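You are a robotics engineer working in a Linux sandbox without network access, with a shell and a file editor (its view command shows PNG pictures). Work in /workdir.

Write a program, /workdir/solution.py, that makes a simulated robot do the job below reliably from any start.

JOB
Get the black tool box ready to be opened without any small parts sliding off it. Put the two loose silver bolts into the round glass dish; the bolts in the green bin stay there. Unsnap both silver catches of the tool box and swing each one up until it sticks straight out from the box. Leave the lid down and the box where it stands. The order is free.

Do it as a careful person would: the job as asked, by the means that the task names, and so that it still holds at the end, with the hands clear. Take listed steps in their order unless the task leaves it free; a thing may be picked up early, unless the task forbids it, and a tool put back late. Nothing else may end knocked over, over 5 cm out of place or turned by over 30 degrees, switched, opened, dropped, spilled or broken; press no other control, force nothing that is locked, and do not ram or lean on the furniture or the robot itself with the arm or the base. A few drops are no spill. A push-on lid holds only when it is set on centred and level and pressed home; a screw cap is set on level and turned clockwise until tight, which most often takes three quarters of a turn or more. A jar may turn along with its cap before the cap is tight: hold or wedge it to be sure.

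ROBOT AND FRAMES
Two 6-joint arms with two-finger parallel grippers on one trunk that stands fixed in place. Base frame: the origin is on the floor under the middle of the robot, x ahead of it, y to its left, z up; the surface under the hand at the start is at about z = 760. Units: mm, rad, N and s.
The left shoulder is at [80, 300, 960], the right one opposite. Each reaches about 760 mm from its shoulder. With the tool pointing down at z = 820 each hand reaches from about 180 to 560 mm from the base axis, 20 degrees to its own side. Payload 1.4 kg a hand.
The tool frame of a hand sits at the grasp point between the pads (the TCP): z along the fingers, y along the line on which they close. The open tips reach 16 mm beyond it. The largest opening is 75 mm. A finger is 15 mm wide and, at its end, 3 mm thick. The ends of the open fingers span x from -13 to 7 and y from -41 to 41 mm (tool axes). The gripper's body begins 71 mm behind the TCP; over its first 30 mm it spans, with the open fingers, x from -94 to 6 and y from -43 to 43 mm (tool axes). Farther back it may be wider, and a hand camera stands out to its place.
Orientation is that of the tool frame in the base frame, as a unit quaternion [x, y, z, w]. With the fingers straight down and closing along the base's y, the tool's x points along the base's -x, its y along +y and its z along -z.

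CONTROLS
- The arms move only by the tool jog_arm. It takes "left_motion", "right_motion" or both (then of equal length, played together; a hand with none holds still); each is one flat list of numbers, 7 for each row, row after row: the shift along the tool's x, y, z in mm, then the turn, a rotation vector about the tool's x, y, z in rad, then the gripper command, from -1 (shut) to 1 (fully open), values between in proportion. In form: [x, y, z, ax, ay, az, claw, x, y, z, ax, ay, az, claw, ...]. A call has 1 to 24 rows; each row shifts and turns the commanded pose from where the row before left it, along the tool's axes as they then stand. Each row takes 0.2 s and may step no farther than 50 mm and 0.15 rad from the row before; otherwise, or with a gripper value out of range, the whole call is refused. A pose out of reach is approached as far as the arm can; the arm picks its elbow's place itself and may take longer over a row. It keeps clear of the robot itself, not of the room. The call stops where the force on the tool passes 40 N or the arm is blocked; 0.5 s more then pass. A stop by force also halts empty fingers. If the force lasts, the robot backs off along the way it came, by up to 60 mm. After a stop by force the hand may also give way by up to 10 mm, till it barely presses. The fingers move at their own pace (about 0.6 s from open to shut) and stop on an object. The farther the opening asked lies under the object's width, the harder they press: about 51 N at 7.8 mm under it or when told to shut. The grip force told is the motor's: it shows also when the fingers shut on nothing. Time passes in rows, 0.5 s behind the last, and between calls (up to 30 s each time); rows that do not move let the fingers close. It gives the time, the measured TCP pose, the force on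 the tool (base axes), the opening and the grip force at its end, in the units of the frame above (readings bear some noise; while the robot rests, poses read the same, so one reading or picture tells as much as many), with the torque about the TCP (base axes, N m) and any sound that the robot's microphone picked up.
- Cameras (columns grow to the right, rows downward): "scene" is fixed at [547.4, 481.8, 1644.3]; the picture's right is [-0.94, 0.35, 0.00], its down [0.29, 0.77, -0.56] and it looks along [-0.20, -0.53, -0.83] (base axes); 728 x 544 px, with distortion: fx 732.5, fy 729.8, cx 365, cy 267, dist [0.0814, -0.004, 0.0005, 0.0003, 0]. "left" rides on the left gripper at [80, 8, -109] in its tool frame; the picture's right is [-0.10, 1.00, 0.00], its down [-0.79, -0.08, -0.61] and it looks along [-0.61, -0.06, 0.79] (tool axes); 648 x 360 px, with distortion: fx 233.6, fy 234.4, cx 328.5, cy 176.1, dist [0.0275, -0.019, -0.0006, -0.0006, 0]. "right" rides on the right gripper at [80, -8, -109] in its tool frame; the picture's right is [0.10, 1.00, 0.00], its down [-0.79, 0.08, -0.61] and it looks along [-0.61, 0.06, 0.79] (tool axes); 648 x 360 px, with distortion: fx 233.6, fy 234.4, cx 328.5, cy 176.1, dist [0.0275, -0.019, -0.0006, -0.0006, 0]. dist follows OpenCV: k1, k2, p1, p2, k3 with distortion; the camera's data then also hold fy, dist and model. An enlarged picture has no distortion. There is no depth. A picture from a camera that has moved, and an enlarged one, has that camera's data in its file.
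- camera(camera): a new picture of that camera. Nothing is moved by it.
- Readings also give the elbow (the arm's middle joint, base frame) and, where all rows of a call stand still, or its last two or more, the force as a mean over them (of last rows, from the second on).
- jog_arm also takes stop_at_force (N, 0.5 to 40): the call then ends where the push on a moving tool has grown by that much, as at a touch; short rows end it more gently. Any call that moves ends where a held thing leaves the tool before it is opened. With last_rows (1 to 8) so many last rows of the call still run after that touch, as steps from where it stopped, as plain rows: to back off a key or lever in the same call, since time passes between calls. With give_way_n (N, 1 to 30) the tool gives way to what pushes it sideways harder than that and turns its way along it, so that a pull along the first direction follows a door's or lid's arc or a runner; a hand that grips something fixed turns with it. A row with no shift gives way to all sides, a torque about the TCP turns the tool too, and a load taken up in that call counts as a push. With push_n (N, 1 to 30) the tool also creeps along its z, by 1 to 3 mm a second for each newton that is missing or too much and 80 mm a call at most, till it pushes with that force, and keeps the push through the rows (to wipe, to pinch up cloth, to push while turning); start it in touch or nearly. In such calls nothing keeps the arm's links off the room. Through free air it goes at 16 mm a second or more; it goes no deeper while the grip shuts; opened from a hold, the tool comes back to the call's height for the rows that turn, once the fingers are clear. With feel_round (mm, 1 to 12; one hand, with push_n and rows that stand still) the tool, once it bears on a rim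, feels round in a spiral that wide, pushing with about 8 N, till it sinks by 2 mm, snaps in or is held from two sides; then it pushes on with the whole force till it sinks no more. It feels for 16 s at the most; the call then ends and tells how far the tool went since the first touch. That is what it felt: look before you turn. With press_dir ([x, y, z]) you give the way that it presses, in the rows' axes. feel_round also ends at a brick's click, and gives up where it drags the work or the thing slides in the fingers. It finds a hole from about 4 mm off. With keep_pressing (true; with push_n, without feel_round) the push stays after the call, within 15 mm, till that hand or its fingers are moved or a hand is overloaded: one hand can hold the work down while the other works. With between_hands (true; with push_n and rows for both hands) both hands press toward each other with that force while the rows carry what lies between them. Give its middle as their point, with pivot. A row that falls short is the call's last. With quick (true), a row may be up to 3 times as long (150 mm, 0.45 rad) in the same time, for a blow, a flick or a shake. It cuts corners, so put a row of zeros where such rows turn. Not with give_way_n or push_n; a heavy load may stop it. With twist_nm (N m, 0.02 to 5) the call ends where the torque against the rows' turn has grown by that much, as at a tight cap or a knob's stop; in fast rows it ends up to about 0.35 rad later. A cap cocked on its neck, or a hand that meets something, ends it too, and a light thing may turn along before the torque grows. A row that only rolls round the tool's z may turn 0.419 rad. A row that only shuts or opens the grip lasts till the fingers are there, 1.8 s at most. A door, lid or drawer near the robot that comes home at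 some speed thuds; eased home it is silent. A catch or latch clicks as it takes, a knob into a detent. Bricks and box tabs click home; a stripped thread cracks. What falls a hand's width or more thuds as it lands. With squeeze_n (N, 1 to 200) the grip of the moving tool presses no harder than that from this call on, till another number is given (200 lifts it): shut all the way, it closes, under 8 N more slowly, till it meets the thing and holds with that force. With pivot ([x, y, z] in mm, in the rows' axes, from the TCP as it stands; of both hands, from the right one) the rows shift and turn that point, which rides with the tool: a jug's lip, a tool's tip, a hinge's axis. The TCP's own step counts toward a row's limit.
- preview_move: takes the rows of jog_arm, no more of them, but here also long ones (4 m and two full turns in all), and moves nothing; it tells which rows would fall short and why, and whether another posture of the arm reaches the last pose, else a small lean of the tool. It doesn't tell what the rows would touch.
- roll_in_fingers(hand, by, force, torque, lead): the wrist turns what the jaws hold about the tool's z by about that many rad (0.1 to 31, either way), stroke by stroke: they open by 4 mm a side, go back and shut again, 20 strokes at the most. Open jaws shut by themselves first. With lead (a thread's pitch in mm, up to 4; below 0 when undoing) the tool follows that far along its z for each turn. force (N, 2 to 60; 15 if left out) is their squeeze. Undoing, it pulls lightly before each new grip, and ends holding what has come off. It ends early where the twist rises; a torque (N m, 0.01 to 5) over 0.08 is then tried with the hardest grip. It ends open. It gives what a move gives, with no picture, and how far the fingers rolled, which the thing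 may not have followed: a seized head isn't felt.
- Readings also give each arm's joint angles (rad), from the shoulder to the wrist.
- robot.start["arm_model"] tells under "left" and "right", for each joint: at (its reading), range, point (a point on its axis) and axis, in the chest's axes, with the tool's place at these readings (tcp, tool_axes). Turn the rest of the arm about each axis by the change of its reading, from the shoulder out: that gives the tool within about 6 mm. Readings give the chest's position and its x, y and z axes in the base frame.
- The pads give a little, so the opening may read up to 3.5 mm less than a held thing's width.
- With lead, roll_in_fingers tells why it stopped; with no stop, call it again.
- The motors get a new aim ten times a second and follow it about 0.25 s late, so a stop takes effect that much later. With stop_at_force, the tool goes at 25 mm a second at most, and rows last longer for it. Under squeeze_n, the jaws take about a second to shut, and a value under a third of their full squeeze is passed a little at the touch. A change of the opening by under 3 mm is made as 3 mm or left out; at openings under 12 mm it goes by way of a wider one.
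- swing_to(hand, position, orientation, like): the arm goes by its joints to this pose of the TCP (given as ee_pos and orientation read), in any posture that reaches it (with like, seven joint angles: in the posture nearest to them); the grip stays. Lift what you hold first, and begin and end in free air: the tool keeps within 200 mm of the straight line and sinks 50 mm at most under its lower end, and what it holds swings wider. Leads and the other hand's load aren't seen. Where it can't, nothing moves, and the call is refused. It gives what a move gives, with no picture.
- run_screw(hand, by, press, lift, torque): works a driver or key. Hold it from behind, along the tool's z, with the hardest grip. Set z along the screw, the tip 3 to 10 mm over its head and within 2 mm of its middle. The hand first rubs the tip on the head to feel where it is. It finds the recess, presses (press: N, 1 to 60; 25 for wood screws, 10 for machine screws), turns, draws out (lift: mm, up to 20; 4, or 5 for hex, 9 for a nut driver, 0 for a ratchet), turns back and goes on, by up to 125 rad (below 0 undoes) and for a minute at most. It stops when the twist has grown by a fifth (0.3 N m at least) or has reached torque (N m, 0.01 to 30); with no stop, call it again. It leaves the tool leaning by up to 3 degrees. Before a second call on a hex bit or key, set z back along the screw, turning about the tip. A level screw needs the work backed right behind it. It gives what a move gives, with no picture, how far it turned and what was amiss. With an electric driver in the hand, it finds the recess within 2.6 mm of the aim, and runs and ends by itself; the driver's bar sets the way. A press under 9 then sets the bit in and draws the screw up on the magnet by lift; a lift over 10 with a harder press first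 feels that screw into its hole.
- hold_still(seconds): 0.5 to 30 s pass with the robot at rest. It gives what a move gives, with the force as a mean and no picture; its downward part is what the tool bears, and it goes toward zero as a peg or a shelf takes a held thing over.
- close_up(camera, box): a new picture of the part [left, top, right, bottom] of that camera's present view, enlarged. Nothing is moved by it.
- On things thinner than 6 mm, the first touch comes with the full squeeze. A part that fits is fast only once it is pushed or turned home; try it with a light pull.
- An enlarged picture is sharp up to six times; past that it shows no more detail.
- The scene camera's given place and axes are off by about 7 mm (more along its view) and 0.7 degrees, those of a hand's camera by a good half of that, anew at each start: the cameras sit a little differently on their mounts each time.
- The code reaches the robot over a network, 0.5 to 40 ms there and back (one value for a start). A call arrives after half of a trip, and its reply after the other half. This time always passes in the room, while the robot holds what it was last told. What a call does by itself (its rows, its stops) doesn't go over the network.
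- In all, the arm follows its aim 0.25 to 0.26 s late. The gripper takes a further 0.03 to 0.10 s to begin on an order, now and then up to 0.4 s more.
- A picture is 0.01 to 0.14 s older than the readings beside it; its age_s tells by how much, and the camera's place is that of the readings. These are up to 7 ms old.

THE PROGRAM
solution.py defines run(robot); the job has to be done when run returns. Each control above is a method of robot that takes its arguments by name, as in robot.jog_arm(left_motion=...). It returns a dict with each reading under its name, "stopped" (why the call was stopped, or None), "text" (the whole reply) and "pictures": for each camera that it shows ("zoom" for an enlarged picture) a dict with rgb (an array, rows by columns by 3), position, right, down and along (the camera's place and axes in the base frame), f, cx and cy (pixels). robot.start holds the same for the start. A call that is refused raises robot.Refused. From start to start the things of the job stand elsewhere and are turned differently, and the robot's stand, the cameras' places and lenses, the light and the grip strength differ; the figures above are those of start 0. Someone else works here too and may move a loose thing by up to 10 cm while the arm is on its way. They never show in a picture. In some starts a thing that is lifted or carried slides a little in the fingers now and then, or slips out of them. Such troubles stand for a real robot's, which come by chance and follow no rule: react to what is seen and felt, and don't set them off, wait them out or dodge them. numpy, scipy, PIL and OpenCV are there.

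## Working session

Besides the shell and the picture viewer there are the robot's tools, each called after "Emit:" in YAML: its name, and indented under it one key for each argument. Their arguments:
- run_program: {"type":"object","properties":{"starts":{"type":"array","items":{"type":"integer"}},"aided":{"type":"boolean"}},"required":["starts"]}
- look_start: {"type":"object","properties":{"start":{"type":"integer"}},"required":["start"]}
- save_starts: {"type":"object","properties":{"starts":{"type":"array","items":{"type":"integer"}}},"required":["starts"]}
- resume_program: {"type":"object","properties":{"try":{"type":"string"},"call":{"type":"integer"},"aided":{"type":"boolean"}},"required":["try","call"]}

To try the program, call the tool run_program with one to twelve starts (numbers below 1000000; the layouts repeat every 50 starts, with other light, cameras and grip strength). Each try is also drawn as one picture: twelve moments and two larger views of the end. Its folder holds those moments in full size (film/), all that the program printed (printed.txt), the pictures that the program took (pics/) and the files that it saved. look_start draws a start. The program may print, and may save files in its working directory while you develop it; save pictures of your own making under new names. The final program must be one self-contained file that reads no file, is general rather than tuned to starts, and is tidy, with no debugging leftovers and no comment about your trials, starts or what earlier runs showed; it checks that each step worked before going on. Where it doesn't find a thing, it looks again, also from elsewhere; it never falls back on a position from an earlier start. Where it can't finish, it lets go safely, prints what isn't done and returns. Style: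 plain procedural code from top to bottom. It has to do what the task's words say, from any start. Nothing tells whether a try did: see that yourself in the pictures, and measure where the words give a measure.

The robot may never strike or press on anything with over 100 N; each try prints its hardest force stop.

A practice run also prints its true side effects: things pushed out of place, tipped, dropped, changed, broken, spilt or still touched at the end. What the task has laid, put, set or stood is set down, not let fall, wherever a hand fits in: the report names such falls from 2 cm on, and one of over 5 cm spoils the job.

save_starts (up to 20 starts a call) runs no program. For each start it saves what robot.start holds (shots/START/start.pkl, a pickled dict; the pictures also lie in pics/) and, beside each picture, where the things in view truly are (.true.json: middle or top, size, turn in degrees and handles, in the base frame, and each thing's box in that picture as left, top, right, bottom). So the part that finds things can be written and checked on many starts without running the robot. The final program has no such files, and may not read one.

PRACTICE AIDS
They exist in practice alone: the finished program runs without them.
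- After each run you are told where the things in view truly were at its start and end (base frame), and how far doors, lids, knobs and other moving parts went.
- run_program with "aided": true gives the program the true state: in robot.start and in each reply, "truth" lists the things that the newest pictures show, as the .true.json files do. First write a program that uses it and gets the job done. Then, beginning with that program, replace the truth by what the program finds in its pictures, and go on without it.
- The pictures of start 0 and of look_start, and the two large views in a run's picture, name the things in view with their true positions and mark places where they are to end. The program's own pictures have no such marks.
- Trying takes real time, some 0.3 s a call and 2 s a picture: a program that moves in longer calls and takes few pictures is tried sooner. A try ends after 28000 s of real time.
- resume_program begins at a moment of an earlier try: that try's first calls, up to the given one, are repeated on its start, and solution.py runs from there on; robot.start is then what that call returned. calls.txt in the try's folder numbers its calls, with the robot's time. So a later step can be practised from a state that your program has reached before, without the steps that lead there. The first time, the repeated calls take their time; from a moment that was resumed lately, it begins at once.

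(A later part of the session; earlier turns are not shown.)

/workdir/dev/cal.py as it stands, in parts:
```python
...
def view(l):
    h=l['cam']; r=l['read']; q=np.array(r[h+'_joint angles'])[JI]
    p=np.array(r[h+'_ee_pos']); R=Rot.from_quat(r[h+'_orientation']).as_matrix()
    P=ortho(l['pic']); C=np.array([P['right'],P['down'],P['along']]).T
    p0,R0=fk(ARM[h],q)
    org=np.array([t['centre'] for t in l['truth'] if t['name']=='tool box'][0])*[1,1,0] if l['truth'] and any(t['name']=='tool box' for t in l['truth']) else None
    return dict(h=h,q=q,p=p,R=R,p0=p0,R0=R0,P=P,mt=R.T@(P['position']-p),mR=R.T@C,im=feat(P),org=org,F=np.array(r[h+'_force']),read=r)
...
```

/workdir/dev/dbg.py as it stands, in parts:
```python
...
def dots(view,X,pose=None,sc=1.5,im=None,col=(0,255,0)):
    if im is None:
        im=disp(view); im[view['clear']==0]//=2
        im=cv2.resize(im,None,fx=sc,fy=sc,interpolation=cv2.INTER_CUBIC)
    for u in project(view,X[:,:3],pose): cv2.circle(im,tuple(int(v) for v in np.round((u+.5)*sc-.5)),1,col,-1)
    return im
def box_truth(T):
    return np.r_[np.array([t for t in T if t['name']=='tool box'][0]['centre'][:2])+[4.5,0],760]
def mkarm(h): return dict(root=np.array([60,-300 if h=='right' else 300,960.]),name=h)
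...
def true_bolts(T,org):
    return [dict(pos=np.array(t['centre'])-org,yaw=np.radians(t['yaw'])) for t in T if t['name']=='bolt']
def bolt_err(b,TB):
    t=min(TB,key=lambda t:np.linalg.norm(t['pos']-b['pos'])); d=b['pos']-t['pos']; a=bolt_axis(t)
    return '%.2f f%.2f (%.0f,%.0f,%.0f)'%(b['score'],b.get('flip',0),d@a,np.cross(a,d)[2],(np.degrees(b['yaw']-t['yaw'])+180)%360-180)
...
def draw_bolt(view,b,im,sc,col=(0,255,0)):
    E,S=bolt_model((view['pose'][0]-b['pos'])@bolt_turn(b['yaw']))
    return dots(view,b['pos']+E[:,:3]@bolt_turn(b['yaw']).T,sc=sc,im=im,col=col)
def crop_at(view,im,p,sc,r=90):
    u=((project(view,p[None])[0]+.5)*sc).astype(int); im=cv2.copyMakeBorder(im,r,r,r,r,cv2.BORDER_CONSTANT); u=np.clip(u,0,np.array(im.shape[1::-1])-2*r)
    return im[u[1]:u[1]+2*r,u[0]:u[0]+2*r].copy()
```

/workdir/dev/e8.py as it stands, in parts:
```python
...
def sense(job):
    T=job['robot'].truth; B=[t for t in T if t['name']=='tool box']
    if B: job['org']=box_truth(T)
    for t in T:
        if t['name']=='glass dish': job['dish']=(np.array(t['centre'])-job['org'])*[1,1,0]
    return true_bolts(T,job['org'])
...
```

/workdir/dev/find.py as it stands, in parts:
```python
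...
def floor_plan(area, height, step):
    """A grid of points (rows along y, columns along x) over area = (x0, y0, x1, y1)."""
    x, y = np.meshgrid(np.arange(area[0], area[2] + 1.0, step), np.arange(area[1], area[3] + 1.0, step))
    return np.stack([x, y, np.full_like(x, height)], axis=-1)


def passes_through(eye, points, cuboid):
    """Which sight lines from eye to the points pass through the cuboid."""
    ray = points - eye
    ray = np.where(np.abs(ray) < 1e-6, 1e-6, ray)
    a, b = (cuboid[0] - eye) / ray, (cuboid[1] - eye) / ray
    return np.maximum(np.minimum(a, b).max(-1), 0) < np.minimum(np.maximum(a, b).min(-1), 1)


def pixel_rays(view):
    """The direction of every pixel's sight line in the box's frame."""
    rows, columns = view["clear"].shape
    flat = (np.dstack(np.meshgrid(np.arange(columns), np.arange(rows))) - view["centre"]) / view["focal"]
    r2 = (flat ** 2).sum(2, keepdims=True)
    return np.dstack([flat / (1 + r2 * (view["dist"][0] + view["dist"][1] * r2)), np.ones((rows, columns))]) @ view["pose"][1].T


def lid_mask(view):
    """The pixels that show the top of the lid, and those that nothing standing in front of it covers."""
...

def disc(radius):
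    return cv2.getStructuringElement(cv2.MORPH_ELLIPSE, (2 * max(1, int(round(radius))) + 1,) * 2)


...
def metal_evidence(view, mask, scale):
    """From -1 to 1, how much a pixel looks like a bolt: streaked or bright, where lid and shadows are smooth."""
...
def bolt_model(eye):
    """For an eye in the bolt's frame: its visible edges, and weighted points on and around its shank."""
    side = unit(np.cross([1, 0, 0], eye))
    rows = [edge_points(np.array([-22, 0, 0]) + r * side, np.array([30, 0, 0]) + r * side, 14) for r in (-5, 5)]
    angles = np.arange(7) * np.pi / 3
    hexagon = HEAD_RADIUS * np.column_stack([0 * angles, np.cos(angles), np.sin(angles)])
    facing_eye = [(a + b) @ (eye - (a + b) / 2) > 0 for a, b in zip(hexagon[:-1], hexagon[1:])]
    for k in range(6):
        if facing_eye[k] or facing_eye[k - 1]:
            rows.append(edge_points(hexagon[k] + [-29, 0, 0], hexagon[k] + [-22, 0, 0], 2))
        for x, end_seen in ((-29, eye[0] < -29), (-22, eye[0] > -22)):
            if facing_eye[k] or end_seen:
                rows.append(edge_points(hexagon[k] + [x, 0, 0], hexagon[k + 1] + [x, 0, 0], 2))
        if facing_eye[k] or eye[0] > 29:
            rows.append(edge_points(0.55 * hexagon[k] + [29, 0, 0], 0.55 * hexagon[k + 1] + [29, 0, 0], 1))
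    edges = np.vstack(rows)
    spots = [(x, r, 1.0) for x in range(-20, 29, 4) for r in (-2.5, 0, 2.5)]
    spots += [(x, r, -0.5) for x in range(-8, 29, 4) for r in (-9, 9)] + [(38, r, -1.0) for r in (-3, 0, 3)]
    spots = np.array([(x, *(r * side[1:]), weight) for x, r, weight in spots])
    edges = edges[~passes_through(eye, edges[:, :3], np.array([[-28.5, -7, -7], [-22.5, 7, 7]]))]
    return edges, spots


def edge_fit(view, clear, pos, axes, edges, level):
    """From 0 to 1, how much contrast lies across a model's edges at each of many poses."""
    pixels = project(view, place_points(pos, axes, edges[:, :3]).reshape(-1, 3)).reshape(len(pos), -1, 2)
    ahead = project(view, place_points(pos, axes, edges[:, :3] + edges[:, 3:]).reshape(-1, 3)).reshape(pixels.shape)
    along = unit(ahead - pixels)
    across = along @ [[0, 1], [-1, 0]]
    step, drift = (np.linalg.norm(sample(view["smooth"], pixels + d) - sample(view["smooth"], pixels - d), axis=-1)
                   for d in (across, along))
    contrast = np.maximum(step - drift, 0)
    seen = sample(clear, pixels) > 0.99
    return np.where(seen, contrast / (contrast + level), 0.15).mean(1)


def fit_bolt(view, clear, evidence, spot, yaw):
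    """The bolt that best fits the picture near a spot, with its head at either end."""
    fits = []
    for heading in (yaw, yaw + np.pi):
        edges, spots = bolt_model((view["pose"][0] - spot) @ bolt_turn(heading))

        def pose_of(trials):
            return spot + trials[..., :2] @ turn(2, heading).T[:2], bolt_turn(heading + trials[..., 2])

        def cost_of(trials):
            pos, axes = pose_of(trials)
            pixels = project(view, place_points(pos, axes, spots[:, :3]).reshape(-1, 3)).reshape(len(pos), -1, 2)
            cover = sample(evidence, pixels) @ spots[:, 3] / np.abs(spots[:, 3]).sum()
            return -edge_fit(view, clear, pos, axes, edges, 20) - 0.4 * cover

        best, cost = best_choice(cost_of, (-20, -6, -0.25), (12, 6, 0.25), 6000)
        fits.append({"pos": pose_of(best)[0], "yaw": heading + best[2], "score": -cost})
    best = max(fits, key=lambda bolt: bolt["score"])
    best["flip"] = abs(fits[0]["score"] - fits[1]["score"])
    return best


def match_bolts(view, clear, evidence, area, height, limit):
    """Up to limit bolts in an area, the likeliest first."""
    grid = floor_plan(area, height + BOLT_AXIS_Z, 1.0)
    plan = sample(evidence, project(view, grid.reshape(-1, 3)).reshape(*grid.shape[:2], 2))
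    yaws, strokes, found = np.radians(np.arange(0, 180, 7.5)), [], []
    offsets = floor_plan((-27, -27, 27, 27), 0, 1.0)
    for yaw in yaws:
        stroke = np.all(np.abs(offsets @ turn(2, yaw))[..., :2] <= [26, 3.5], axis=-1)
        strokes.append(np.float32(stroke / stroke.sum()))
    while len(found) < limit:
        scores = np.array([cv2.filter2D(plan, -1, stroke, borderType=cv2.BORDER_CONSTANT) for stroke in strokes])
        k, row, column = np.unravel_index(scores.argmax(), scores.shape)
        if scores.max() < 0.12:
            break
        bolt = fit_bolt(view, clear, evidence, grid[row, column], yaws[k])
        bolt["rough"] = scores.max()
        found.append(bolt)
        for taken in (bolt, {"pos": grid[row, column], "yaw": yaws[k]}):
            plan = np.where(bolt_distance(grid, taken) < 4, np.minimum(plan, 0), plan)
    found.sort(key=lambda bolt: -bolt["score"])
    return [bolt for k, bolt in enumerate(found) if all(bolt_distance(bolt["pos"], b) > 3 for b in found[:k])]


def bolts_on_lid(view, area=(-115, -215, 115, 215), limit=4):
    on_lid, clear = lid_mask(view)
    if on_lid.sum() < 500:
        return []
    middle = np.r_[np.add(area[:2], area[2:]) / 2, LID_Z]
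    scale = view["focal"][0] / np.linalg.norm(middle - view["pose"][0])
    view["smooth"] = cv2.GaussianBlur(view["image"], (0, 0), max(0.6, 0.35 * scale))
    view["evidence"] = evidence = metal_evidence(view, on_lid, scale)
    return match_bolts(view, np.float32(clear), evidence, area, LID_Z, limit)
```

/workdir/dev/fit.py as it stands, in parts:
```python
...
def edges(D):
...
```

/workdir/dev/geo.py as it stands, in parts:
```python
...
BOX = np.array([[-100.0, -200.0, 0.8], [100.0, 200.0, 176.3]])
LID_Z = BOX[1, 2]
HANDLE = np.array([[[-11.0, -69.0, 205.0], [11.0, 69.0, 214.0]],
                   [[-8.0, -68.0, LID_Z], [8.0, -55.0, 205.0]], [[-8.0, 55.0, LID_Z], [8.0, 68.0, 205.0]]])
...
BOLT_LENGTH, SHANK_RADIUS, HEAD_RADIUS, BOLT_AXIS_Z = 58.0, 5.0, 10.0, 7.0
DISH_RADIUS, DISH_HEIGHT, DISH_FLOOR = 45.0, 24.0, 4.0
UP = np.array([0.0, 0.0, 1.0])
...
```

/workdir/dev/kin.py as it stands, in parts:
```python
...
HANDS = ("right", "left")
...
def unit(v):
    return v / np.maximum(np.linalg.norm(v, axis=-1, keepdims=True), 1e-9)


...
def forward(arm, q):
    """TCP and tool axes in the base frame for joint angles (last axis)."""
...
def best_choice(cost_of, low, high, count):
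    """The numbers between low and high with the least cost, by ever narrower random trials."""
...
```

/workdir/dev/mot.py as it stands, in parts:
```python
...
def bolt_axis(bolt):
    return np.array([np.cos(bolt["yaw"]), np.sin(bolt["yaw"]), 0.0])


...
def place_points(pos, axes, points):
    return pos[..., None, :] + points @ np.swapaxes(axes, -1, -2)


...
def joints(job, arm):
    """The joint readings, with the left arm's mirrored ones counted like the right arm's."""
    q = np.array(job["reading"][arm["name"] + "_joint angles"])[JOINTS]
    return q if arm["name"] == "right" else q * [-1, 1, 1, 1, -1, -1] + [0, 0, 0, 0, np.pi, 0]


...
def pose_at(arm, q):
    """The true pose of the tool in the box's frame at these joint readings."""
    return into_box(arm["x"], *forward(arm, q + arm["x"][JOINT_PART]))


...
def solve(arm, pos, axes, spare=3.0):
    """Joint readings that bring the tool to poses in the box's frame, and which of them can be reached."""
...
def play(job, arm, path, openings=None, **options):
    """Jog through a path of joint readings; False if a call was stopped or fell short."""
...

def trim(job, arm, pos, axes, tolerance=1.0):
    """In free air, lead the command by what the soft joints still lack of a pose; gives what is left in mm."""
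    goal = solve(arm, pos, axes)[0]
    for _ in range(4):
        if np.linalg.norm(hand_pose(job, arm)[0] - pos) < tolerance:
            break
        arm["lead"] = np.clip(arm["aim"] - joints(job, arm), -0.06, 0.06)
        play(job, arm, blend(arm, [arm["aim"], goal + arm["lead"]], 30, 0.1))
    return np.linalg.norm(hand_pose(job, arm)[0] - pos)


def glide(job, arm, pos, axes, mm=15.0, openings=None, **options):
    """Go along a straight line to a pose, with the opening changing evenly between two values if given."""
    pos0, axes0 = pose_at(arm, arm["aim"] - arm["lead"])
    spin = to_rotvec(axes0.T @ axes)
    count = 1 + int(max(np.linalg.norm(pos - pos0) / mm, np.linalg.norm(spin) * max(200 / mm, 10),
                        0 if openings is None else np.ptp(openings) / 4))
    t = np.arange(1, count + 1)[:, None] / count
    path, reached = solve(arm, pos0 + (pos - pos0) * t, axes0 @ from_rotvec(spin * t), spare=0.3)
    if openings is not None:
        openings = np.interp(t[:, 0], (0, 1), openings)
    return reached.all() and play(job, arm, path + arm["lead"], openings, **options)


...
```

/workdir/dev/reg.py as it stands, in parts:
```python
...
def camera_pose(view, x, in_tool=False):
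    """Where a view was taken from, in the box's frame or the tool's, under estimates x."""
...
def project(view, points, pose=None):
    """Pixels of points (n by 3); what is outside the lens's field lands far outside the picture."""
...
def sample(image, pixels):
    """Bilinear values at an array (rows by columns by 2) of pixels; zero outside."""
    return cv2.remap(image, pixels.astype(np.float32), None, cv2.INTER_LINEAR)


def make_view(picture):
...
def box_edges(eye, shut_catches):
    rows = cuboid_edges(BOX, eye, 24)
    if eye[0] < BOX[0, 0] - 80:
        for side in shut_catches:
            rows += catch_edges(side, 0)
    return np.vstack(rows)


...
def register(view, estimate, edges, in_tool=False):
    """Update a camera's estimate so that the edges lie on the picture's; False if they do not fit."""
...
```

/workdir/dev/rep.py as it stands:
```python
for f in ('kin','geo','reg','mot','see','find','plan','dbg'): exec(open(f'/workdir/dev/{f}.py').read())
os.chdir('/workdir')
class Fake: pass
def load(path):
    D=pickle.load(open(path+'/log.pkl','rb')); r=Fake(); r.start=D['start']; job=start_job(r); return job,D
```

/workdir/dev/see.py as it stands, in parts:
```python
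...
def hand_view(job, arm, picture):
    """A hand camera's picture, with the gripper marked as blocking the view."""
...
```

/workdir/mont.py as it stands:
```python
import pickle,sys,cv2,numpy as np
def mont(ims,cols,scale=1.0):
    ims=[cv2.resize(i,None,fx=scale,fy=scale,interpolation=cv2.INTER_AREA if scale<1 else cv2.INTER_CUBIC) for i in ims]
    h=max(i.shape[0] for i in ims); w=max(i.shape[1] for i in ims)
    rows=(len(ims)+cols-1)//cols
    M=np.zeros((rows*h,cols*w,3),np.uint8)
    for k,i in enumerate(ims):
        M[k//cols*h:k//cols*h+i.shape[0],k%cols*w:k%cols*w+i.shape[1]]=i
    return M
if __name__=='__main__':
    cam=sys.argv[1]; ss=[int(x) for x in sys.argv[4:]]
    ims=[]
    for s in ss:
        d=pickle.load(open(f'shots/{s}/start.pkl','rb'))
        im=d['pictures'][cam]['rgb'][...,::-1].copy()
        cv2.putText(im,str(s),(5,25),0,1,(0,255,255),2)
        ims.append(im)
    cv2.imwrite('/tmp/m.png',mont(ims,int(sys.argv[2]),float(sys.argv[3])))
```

View /tmp/m.png

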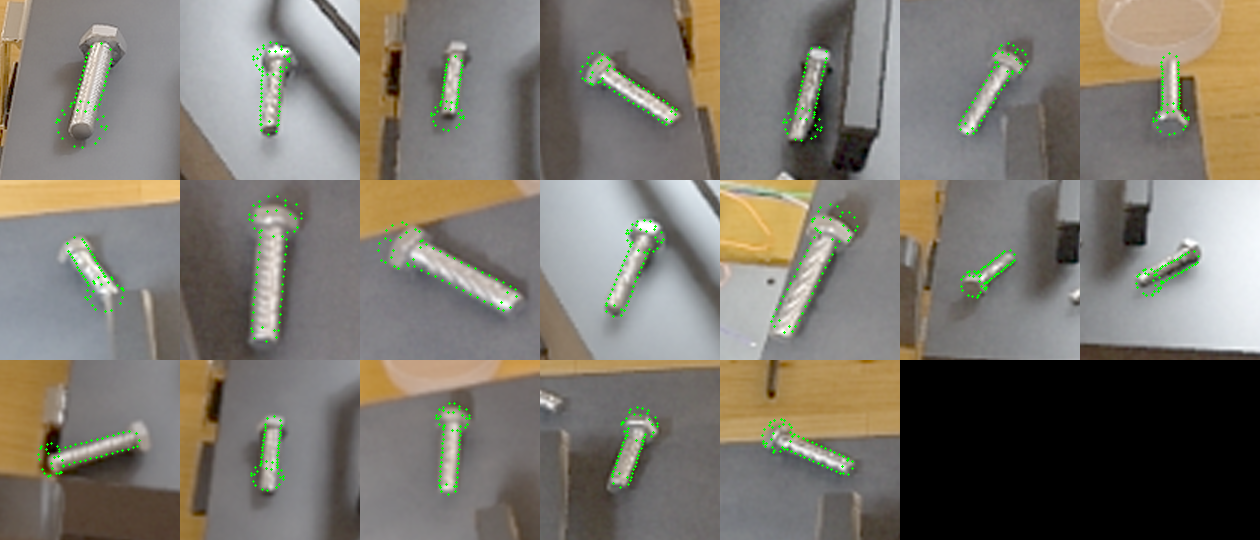

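```bash
cd /workdir; python3 - <<'E'
s=open('/workdir/dev/find.py').read()
s=s.replace('edges, 20) - 0.4 * cover','edges, PAR["level"]) - PAR["cover"] * cover').replace('np.maximum(step - drift, 0)','np.maximum(step - PAR["drift"] * drift, 0)')
s=s.replace('''    spots = np.array([(x, *(r''','''    spots += [(x, r, PAR["head"]) for x in (-27, -23) for r in (-8, -5, 5, 8)] + [(-40, r, -PAR["beyond"]) for r in (-6, -3, 0, 3, 6)]
    spots = np.array([(x, *(r''')
s=s.replace('contrast / (contrast + level)','contrast ** PAR["pow"] / (contrast ** PAR["pow"] + level ** PAR["pow"])')
s='PAR=dict(level=20,cover=.4,drift=1,head=0,beyond=0,pow=1)\n'+s
open('/workdir/dev/find.py','w').write(s)
E
cat > /tmp/t12.py <<'E'
exec(open('/workdir/dev/rep.py').read())
V=pickle.load(open(f'/tmp/zooms.pkl','rb'))+pickle.load(open(f'/tmp/starts.pkl','rb'))[:24]
for v in V:
    v['image']=v['image'].astype(np.float32); bolts_on_lid(v,limit=0); v['cl']=np.float32(lid_mask(v)[1])
base=dict(PAR)
for ch in eval(sys.argv[1]):
    PAR.update(base); PAR.update(ch); E=[]; rng=np.random.default_rng(0)
    for v in V:
        for t in v['TB']:
            spot=t['pos']*[1,1,0]+[0,0,LID_Z+BOLT_AXIS_Z]+bolt_axis(t)*rng.uniform(-6,8)+rng.normal(0,1.5,3)*[1,1,0]
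            b=fit_bolt(v,v['cl'],v['evidence'],spot,t['yaw']+rng.normal(0,.06)); d=b['pos']-t['pos']; dy=(np.degrees(b['yaw']-t['yaw'])+180)%360-180
            E.append((d@bolt_axis(t),np.cross(bolt_axis(t),d)[2],dy,b['flip'],b['score']))
    E=np.array(E); o=str(ch)
    for S in(E[:28],E[28:]):
        f=abs(S[:,2])>90; o+=' | flips %d rms %s min margin %.2f score %.2f'%(f.sum(),np.sqrt((S[~f,:3]**2).mean(0)),np.percentile(S[:,3]*(1-2*f),10),S[:,4].min())
    print(o)
E
python3 /tmp/t12.py "[{},dict(level=8),dict(level=8,pow=2),dict(level=5,pow=2),dict(level=8,pow=2,cover=.15),dict(level=8,pow=2,head=1,beyond=1),dict(level=8,pow=2,drift=2),dict(level=8,pow=2,drift=.5),dict(level=12,pow=2,head=2,beyond=2)]"
```

```text
{} | flips 0 rms [0.92 1.17 1.63] min margin 0.08 score 0.60 | flips 5 rms [2.04 1.04 2.  ] min margin 0.00 score 0.43
{'level': 8} | flips 0 rms [0.92 1.12 1.65] min margin 0.08 score 0.72 | flips 5 rms [1.98 1.   1.91] min margin 0.00 score 0.57
{'level': 8, 'pow': 2} | flips 0 rms [0.9  1.12 1.61] min margin 0.10 score 0.80 | flips 4 rms [2.22 1.04 1.97] min margin 0.00 score 0.66
{'level': 5, 'pow': 2} | flips 0 rms [0.89 1.16 1.65] min margin 0.09 score 0.84 | flips 6 rms [2.26 1.03 1.97] min margin -0.01 score 0.72
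{'level': 8, 'pow': 2, 'cover': 0.15} | flips 0 rms [0.99 1.29 1.72] min margin 0.10 score 0.70 | flips 6 rms [2.06 1.03 2.12] min margin -0.01 score 0.74
{'level': 8, 'pow': 2, 'head': 1, 'beyond': 1} | flips 0 rms [0.93 1.16 1.62] min margin 0.13 score 0.81 | flips 6 rms [2.42 1.1  2.17] min margin -0.01 score 0.69
{'level': 8, 'pow': 2, 'drift': 2} | flips 0 rms [0.97 1.13 1.69] min margin 0.10 score 0.78 | flips 9 rms [2.39 0.92 2.08] min margin -0.02 score 0.49
{'level': 8, 'pow': 2, 'drift': 0.5} | flips 0 rms [0.99 1.14 1.63] min margin 0.10 score 0.81 | flips 5 rms [2.33 1.12 2.07] min margin -0.00 score 0.77
{'level': 12, 'pow': 2, 'head': 2, 'beyond': 2} | flips 0 rms [0.97 1.17 1.47] min margin 0.13 score 0.78 | flips 5 rms [2.48 1.03 2.25] min margin 0.01 score 0.62
```

```bash
cd /workdir; sed -i 's/^PAR=.*/PAR=dict(level=10,cover=.4,drift=1,head=1,beyond=1,pow=2)/; s/(-20, -6, -0.25), (12, 6, 0.25), 6000/(-20, -6, -0.25), (20, 6, 0.25), 8000/' dev/find.py
cat > /tmp/t13.py <<'E'
exec(open('/workdir/dev/rep.py').read())
ALL=pickle.load(open('/tmp/all.pkl','rb')); ims=[]
for v in ALL:
    if v['tag']!='D': continue
    v['image']=v['image'].astype(np.float32); D=pickle.load(open(v['path']+'/log.pkl','rb')); org=box_truth(D['start']['truth'])
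    G=floor_plan((-250,-620,200,-190),12,2.); u=project(v,G.reshape(-1,3)).reshape(*G.shape[:2],2)
    im=sample(v['image'],u)*(sample(v['clear'],u)>.9)[...,None]; r=im[...,2]/(im[...,0]+1)
    a=np.clip(im**2/256,0,255).astype(np.uint8)[...,::-1]; b=cv2.cvtColor(np.clip(r*230,0,255).astype(np.uint8),cv2.COLOR_GRAY2BGR)
    ims.append(np.hstack([a,b]))
cv2.imwrite('/tmp/m.png',mont(ims[:12],3,1))
E
python3 /tmp/t13.py
```

```text
(no output)
```

View /tmp/m.png

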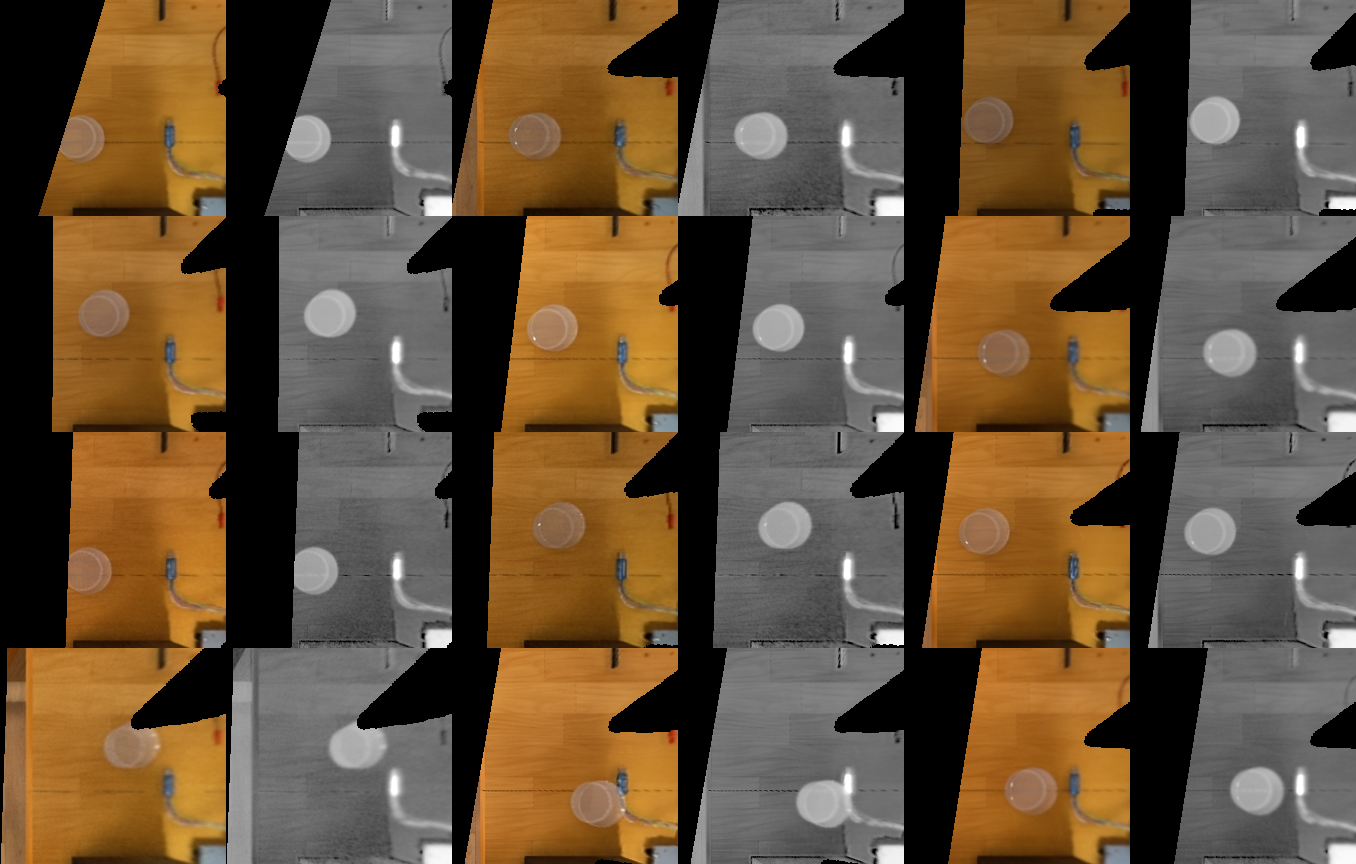

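```bash
cd /workdir; cat > /tmp/t14.py <<'E'
exec(open('/workdir/dev/rep.py').read())
arm=mkarm('right')
for path in ('runs/015_start2','runs/015_start4'):
    D=pickle.load(open(path+'/log.pkl','rb')); print(path)
    for m in D['mov'][:27]:
        d=m['path'][-1]-m['path'][-2]; tot=m['path'][-1]-m['path'][0]
        print('%-5s'%m['tag'],'cmd',np.round(tot*1000).astype(int),'err',np.round((m['q']-m['path'][-1])*1000).astype(int),(forward(arm,m['q'])[0]-forward(arm,m['path'][-1])[0]).round(1))
E
python3 /tmp/t14.py
```

```text
runs/015_start2
A     cmd [  813  -434   827 -1397   500   299] err [ -7  10 -17  21  -7  -6] [ 2.2 -0.4 -1.4]
B     cmd [-782   28 -881 1218 -971 -557] err [ 0 -8  7 -8  4  7] [-0.1 -0.5  1.2]
D     cmd [  13  150 -346  478  525  240] err [ -4 -12  14 -10  -3  -5] [-0.9 -1.3  0.8]
H     cmd [  509   672  -644  -123    81 -1715] err [ -5 -16  16  -7  -6   9] [-0.3 -2.8  3.7]
N     cmd [ -4  97 -74 -26  -6  -4] err [-1 -9 -5  7  0  9] [-0.9 -1.2  6. ]
N     cmd [ 1  9  5 -7  0 -9] err [ -2 -11  17  -7   2   8] [-0.5 -1.8  0.8]
N     cmd [  1   2 -23  14  -2   1] err [-2 -8 12 -8  2  8] [ 0.4 -1.8  1.5]
N     cmd [ 1 -2  5  0  0  1] err [ -3  -6  22 -13   3   7] [ 0.4 -2.4 -2.8]
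N     cmd [  1  -2 -11   5   0   1] err [-2 -4 -5  3  3  6] [ 0.4 -1.6  3.8]
down  cmd [  -1  -18  121 -103   -2    0] err [-1 -7  5  3  7  6] [-0.7 -2.6  1.9]
shut  cmd [  0  -8  32 -24   0   0] err [-1 -1 -5 -1  5  4] [ 1.2 -1.   2.5]
shut  cmd [ 0 -1  6 -5  0  0] err [-1 -3 -4 -2  5  6] [ 1.3 -1.   3.2]
shut  cmd [0 0 0 0 0 0] err [-3 -3 -4 -2  4  4] [ 1.8 -1.9  3.1]
lift  cmd [   3   -4 -191  195    1    2] err [ -4  -5  30 -13   2   2] [ 0.4 -2.9 -6.2]
over  cmd [-699   43  485  -76  -80 3520] err [  2 -11  -8   7   8  -5] [ 1.5 -0.5  6.9]
runs/015_start4
A     cmd [  933  -324   634 -1088   843   653] err [-3  6 -9 22 -7  1] [-0.5 -0.7 -2.2]
B     cmd [ -940   -12  -788  1024 -1481 -1047] err [  1   3  18 -15   8  10] [ 0.5 -0.3 -6.3]
D     cmd [ -78   73 -250  356  605  404] err [ -1  -7   6  -6  -7 -10] [-0.3  0.4  1.1]
H     cmd [  308   669  -623  -137  -730 -1289] err [ -5 -27  37 -10   5   1] [-2.5 -4.3  2.4]
N     cmd [   6  156 -186   25   -1    5] err [ -3 -24  26 -18   7  -2] [ 1.2 -2.4  5.5]
N     cmd [  3  24 -26  18  -7   2] err [-2 -5 -2  6  9 -4] [ 0.  -2.3  2.3]
N     cmd [ -1 -18  29 -24  -3   2] err [ 0  8  8  5 10 -4] [-0.9 -1.9 -8.4]
N     cmd [ -1 -13 -10   2  -1  -1] err [  1  -4  31 -11   7  -3] [-0.8 -0.8 -7.3]
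N     cmd [ -1  13 -22  16   2  -1] err [  0 -19  51 -22   3  -2] [-1.4 -0.7 -4.6]
down  cmd [  -1  -76  229 -156   -2   -1] err [-1 11 -8  7  3 -1] [ 0.2 -0.9 -4.3]
shut  cmd [  0  -5  19 -15   0   0] err [-1  2  8 -3  0 -1] [-0.2 -0.5 -3.3]
shut  cmd [ 0 -1  4 -3  0  0] err [-1  3  9 -6  0 -1] [-0.  -0.5 -4. ]
shut  cmd [0 0 0 0 0 0] err [ 1  3 11 -6  0 -2] [-0.7  0.6 -4.7]
lift  cmd [  -4   10 -218  211   -2   -5] err [  0   4 -19  10  13   1] [ 0.9 -1.8  2. ]
over  cmd [ -391  -608  1784 -1468   818  1275] err [ 2 15 -6 12 -7 -5] [-1.7  2.3 -6. ]
over  cmd [  0  56  20 -76   0   0] err [ 2 -7 -7 16 -7 -5] [0.7 1.9 2.8]
over  cmd [ -2   7   7 -16   7   5] err [  3 -11  -3  14  -6  -4] [0.5 2.  3.5]
put   cmd [   0   83   18 -102    0    0] err [  3 -12  -3  13  -6  -4] [1.1 1.9 4. ]
put   cmd [0 0 0 0 0 0] err [  3 -11  -3  13  -6  -4] [0.9 1.9 3.6]
off   cmd [   0 -180  -59  239    0    0] err [-1 11  7 -6 -6 -4] [-2.5  0.8 -5.9]
off   cmd [0 0 0 0 0 0] err [-1 11  4  5 -2 -2] [-3.8  0.4 -6.4]
D     cmd [  80 -112 -965 1493  -88    2] err [-2 13  7 -8  7 -1] [ 2.  -2.  -6.2]
H     cmd [ 255  649 -619 -288 -307 -470] err [ 0 -3 -4  4 10  6] [-0.2 -1.5  2.2]
N     cmd [   3  158 -192   30    0    2] err [ -2 -14   7  -5   9   7] [ 0.5 -2.3  6. ]
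N     cmd [ 2 14 -7  5 -9 -7] err [ -2 -13   7  -6   9   6] [ 0.7 -2.3  5. ]
down  cmd [   0  -78  234 -157    0    1] err [ -2  -4 -21  24   7   5] [-1.4 -2.4  6.7]
shut  cmd [ 0 -1  3 -2  0  0] err [-2 -8 -7  4 -1  7] [ 0.4 -0.7  6.6]
```

```bash
cd /workdir; python3 - <<'E'
s=open('/workdir/dev/mot.py').read()
a=s.index('def trim'); b=s.index('def glide')
s=s[:a]+'''def trim(job, arm, pos, axes, height_weight=1.0):
    """In free air, lead the command by what the tool still lacks of a place, mostly with the light wrist joints."""
    weights, ease = np.array([1, 1, height_weight]), np.array([0.002, 0.0015, 0.003, 0.01, 0.01, 0])
    for _ in range(5):
        here = pose_at(arm, joints(job, arm) + np.vstack([np.zeros(6), np.diag(ease)]))[0] * weights
        error, slopes = pos * weights - here[0], here[1:] - here[0]
        if np.linalg.norm(error) < 1.2:
            break
        step = ease * (slopes @ np.linalg.solve(slopes.T @ slopes + 0.3 * np.eye(3), error))
        if not play(job, arm, (arm["aim"] + np.clip(step, -0.04, 0.04))[None]):
            return
    arm["lead"] = arm["aim"] - solve(arm, pos, axes)[0]


'''+s[b:]
open('/workdir/dev/mot.py','w').write(s)

s=open('/workdir/dev/find.py').read()
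s=s[s.index('\n')+1:]
s=s.replace('edges, PAR["level"]) - PAR["cover"] * cover','edges) - 0.4 * cover').replace('PAR["drift"] * ','').replace('PAR["head"]','1.0').replace('-PAR["beyond"]','-1.0')
s=s.replace('contrast ** PAR["pow"] / (contrast ** PAR["pow"] + level ** PAR["pow"]), 0.15','contrast ** 2 / (contrast ** 2 + 100), 0.3').replace('def edge_fit(view, clear, pos, axes, edges, level)','def edge_fit(view, clear, pos, axes, edges)')
a=s.index('def pixel_rays'); b=s.index('def disc')
s=s[:a]+'''def surface_hits(view, height):
    """For each pixel, the point where its sight line meets the level surface at height."""
    rows, columns = view["clear"].shape
    flat = (np.dstack(np.meshgrid(np.arange(columns), np.arange(rows))) - view["centre"]) / view["focal"]
    r2 = (flat ** 2).sum(2, keepdims=True)
    flat = flat / (1 + r2 * (view["dist"][0] + view["dist"][1] * r2))
    eye, rays = view["pose"][0], np.dstack([flat, np.ones((rows, columns))]) @ view["pose"][1].T
    return eye + rays * np.abs(eye[2] - height) / np.maximum(-rays[..., 2:], 1e-3)


def surface_masks(view, height):
    """The pixels that show the lid or the table, and those where nothing of the box or the hand is in front."""
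    eye, hits = view["pose"][0], surface_hits(view, height)
    clear = view["clear"] > 0
    for part in HANDLE + [[-1.5], [1.5]] if height == LID_Z else [BOX + [[-14, -4, -4], [4, 4, 4]]]:
        clear &= ~passes_through(eye, hits, part)
    limits = BOX[1, :2] - 3 if height == LID_Z else 900
    return clear & np.all(np.abs(hits[..., :2]) < limits, axis=-1), np.float32(clear)


def pixels_of(view, points):
    """Pixels for an array of points with three axes."""
    return project(view, points.reshape(-1, 3)).reshape(*points.shape[:2], 2)


def scale_at(view, point):
    """Pixels for each mm at a point."""
    return view["focal"][0] / np.linalg.norm(point - view["pose"][0])


'''+s[b:]
s=s.replace('''    pixels = project(view, place_points(pos, axes, edges[:, :3]).reshape(-1, 3)).reshape(len(pos), -1, 2)
    ahead = project(view, place_points(pos, axes, edges[:, :3] + edges[:, 3:]).reshape(-1, 3)).reshape(pixels.shape)
    along = unit(ahead - pixels)
''','''    pixels = pixels_of(view, place_points(pos, axes, edges[:, :3]))
    along = unit(pixels_of(view, place_points(pos, axes, edges[:, :3] + edges[:, 3:])) - pixels)
''')
s=s.replace('''            pixels = project(view, place_points(pos, axes, spots[:, :3]).reshape(-1, 3)).reshape(len(pos), -1, 2)
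''','''            pixels = pixels_of(view, place_points(pos, axes, spots[:, :3]))
''')
s=s.replace('plan = sample(evidence, project(view, grid.reshape(-1, 3)).reshape(*grid.shape[:2], 2))','plan = sample(evidence, pixels_of(view, grid))')
a=s.index('def bolts_on_lid')
s=s[:a]+'''def find_bolts(view, area, height, limit):
    """The bolts that a view shows in an area of the lid, the table or the dish's floor."""
    surface, clear = surface_masks(view, height)
    if surface.sum() < 500:
        return []
    scale = scale_at(view, np.r_[np.add(area[:2], area[2:]) / 2, height])
    view["smooth"] = cv2.GaussianBlur(view["image"], (0, 0), max(0.6, 0.35 * scale))
    view["evidence"] = evidence = metal_evidence(view, surface, scale)
    return match_bolts(view, clear, evidence, area, height, limit)


def dish_outline(view, centres, margin):
    """Pixels around the outline of dishes at these centres, a margin outside of it."""
    angles = np.linspace(0, 2 * np.pi, 40, endpoint=False)
    outward = np.column_stack([np.cos(angles), np.sin(angles), 0 * angles])
    wall_seen = (view["pose"][0] - centres) @ outward.T > DISH_RADIUS
    return pixels_of(view, centres[:, None] + (DISH_RADIUS + margin) * outward + DISH_HEIGHT * ~wall_seen[..., None] * UP)


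def find_dish(view, area):
    """The centre of the dish's base and how sure it is: the glass is paler than the wood all around its outline."""
    image = cv2.GaussianBlur(view["image"], (0, 0), 0.7)
    pale, clear = np.minimum(image[..., 2] / (image[..., 0] + 1), 1), surface_masks(view, 0)[1]

    def fit(centres, margin, full):
        inside, outside = (dish_outline(view, centres, side * margin) for side in (-1, 1))
        seen = np.minimum(sample(clear, inside), sample(clear, outside)) > 0.99
        return (np.clip((sample(pale, inside) - sample(pale, outside)) / full, -1, 1) * seen).mean(1)

    centres = floor_plan(area, 0, 4.0).reshape(-1, 3)
    centre = centres[fit(centres, 6, 0.15).argmax()]
    centre = centre + best_choice(lambda shift: -fit(centre + shift, 1.5, 0.3), (-9, -9, -8), (9, 9, 8), 3000)[0]
    return centre, fit(centre[None], 3, 0.12)[0]
'''
open('/workdir/dev/find.py','w').write(s)
E
cat >> dev/dbg.py <<'E'
LID_AREA=(-115,-215,115,215)
def bolts_on_lid(v,limit=4): return find_bolts(v,LID_AREA,LID_Z,limit)
def replay(path):
    job,D=load(path); org=box_truth(D['start']['truth']); V=[]
    for l in D['log']:
        job['reading']=l['read']
        if l['cam']=='scene':
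            v=make_view(l['pic']); est=job['scene']
        else:
            est=job[l['cam']]; v=hand_view(job,est,l['pic']); est['cov']=est['cov']+np.diag(np.r_[.3,.3,0,0,[.0015]*6,[0]*6]**2)
        v['ok']=register(v,est,box_edges(camera_pose(v,est['x'])[0],HANDS)); v['pose']=camera_pose(v,est['x'])
        v.update(tag=l['tag'],cam=l['cam'],path=path,TB=true_bolts(l['truth'],org),dish=next(((np.array(t['centre'])-org)*[1,1,0] for t in l['truth'] if t['name']=='glass dish'),None))
        V.append(v)
    return V
E
cat > /tmp/t15.py <<'E'
exec(open('/workdir/dev/rep.py').read())
ALL=pickle.load(open('/tmp/all.pkl','rb')); o=''
for v in ALL:
    if v['tag']!='D': continue
    v['image']=v['image'].astype(np.float32); D=pickle.load(open(v['path']+'/log.pkl','rb')); org=box_truth(D['start']['truth'])
    T=[t for l in D['log'] if l['tag']=='D' for t in l['truth'] if t['name']=='glass dish'][0]
    t=time.time(); c,s=find_dish(v,(-260,-620,160,-230)); o+='%.2f%s '%(s,(c-(np.array(T['centre'])-org)*[1,1,0]).round())
print(o,time.time()-t)
ims=[]
for path in sorted(glob.glob('runs/015_*')):
    for v in replay(path):
        o=''
        if v['tag'] in('H','N'):
            t=min(v['TB'],key=lambda t:np.linalg.norm(t['pos']-v['pose'][0]-v['pose'][1][:,2]*140)); p=t['pos']
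            B=find_bolts(v,(p[0]-45,p[1]-45,p[0]+45,p[1]+45),LID_Z,1); o=[bolt_err(b,v['TB']) for b in B]
        elif v['tag'] in('over','off'):
            d=v['dish']; c,s=find_dish(v,(d[0]-60,d[1]-60,d[0]+60,d[1]+60)); p=c
            B=find_bolts(v,(c[0]-45,c[1]-45,c[0]+45,c[1]+45),DISH_FLOOR+c[2],3); o=['%.2f'%s,(c-d).round(1)]+[bolt_err(b,v['TB']) for b in B]
        else: continue
        print(path[5:],v['tag'],o); im=dots(v,np.zeros((1,3)),sc=1.5)
        for b in B: draw_bolt(v,b,im,1.5)
        if v['tag'] in('over','off'):
            for u in dish_outline(v,c[None],0)[0]: cv2.circle(im,tuple(int(a) for a in (u+.5)*1.5),1,(255,0,0),-1)
        ims.append(crop_at(v,im,p,1.5,110))
cv2.imwrite('/tmp/m.png',mont(ims,6,1))
E
python3 /tmp/t15.py
```

```text
0.70[ 5.  1. -8.] 1.00[ 7.  1. -8.] 1.00[ 6. -2. -7.] 1.00[ 5. -3. -5.] 1.00[ 6. -1. -6.] 1.00[ 5. -0. -4.] 0.73[ 8. -0. -7.] 1.00[ 9. -2. -8.] 1.00[ 7. -1. -8.] 0.79[ 8. -1. -6.] 0.89[ 8.  0. -5.] 1.00[ 4. -1. -2.] 1.00[ 6. -1. -4.] 1.00[10. -3. -8.]  0.16166925430297852
015_start19 H ['1.02 f0.32 (0,1,1)']
015_start19 N ['1.07 f0.30 (2,2,2)']
015_start19 over ['0.77', array([-5.9, -1.7, -4.7])]
015_start19 off ['0.93', array([-5.1, -0.9, -6.2]), '0.84 f0.28 (-1,4,-3)']
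015_start19 H []
015_start19 N []
015_start19 over ['0.88', array([ 0.8, -9.4, -2.2])]
015_start19 off ['0.98', array([ 0.7, -8.7, -1.7]), '0.72 f0.14 (-3,2,-1)']
015_start2 H ['1.11 f0.35 (-1,2,1)']
015_start2 N ['1.14 f0.35 (-1,2,1)']
015_start2 over ['0.72', array([-1.6, -7.2, -2. ])]
015_start4 H ['1.07 f0.18 (-2,1,1)']
015_start4 N ['1.06 f0.29 (1,1,2)']
015_start4 over ['0.90', array([ 2.1, -1.5,  0.2])]
015_start4 off ['1.00', array([ 2.4, -1.2, -0. ]), '0.68 f0.17 (-4,1,-0)']
015_start4 H ['0.87 f0.36 (-1,1,1)']
015_start4 N ['0.84 f0.31 (-1,0,1)']
015_start4 over ['0.87', array([ 0.7, -2.7, -0. ]), '0.75 f0.15 (1,3,1)']
015_start4 off ['0.90', array([ 1.4, -1.8, -0.7]), '0.74 f0.16 (-1,3,1)', '0.66 f0.23 (1,-1,1)']
```

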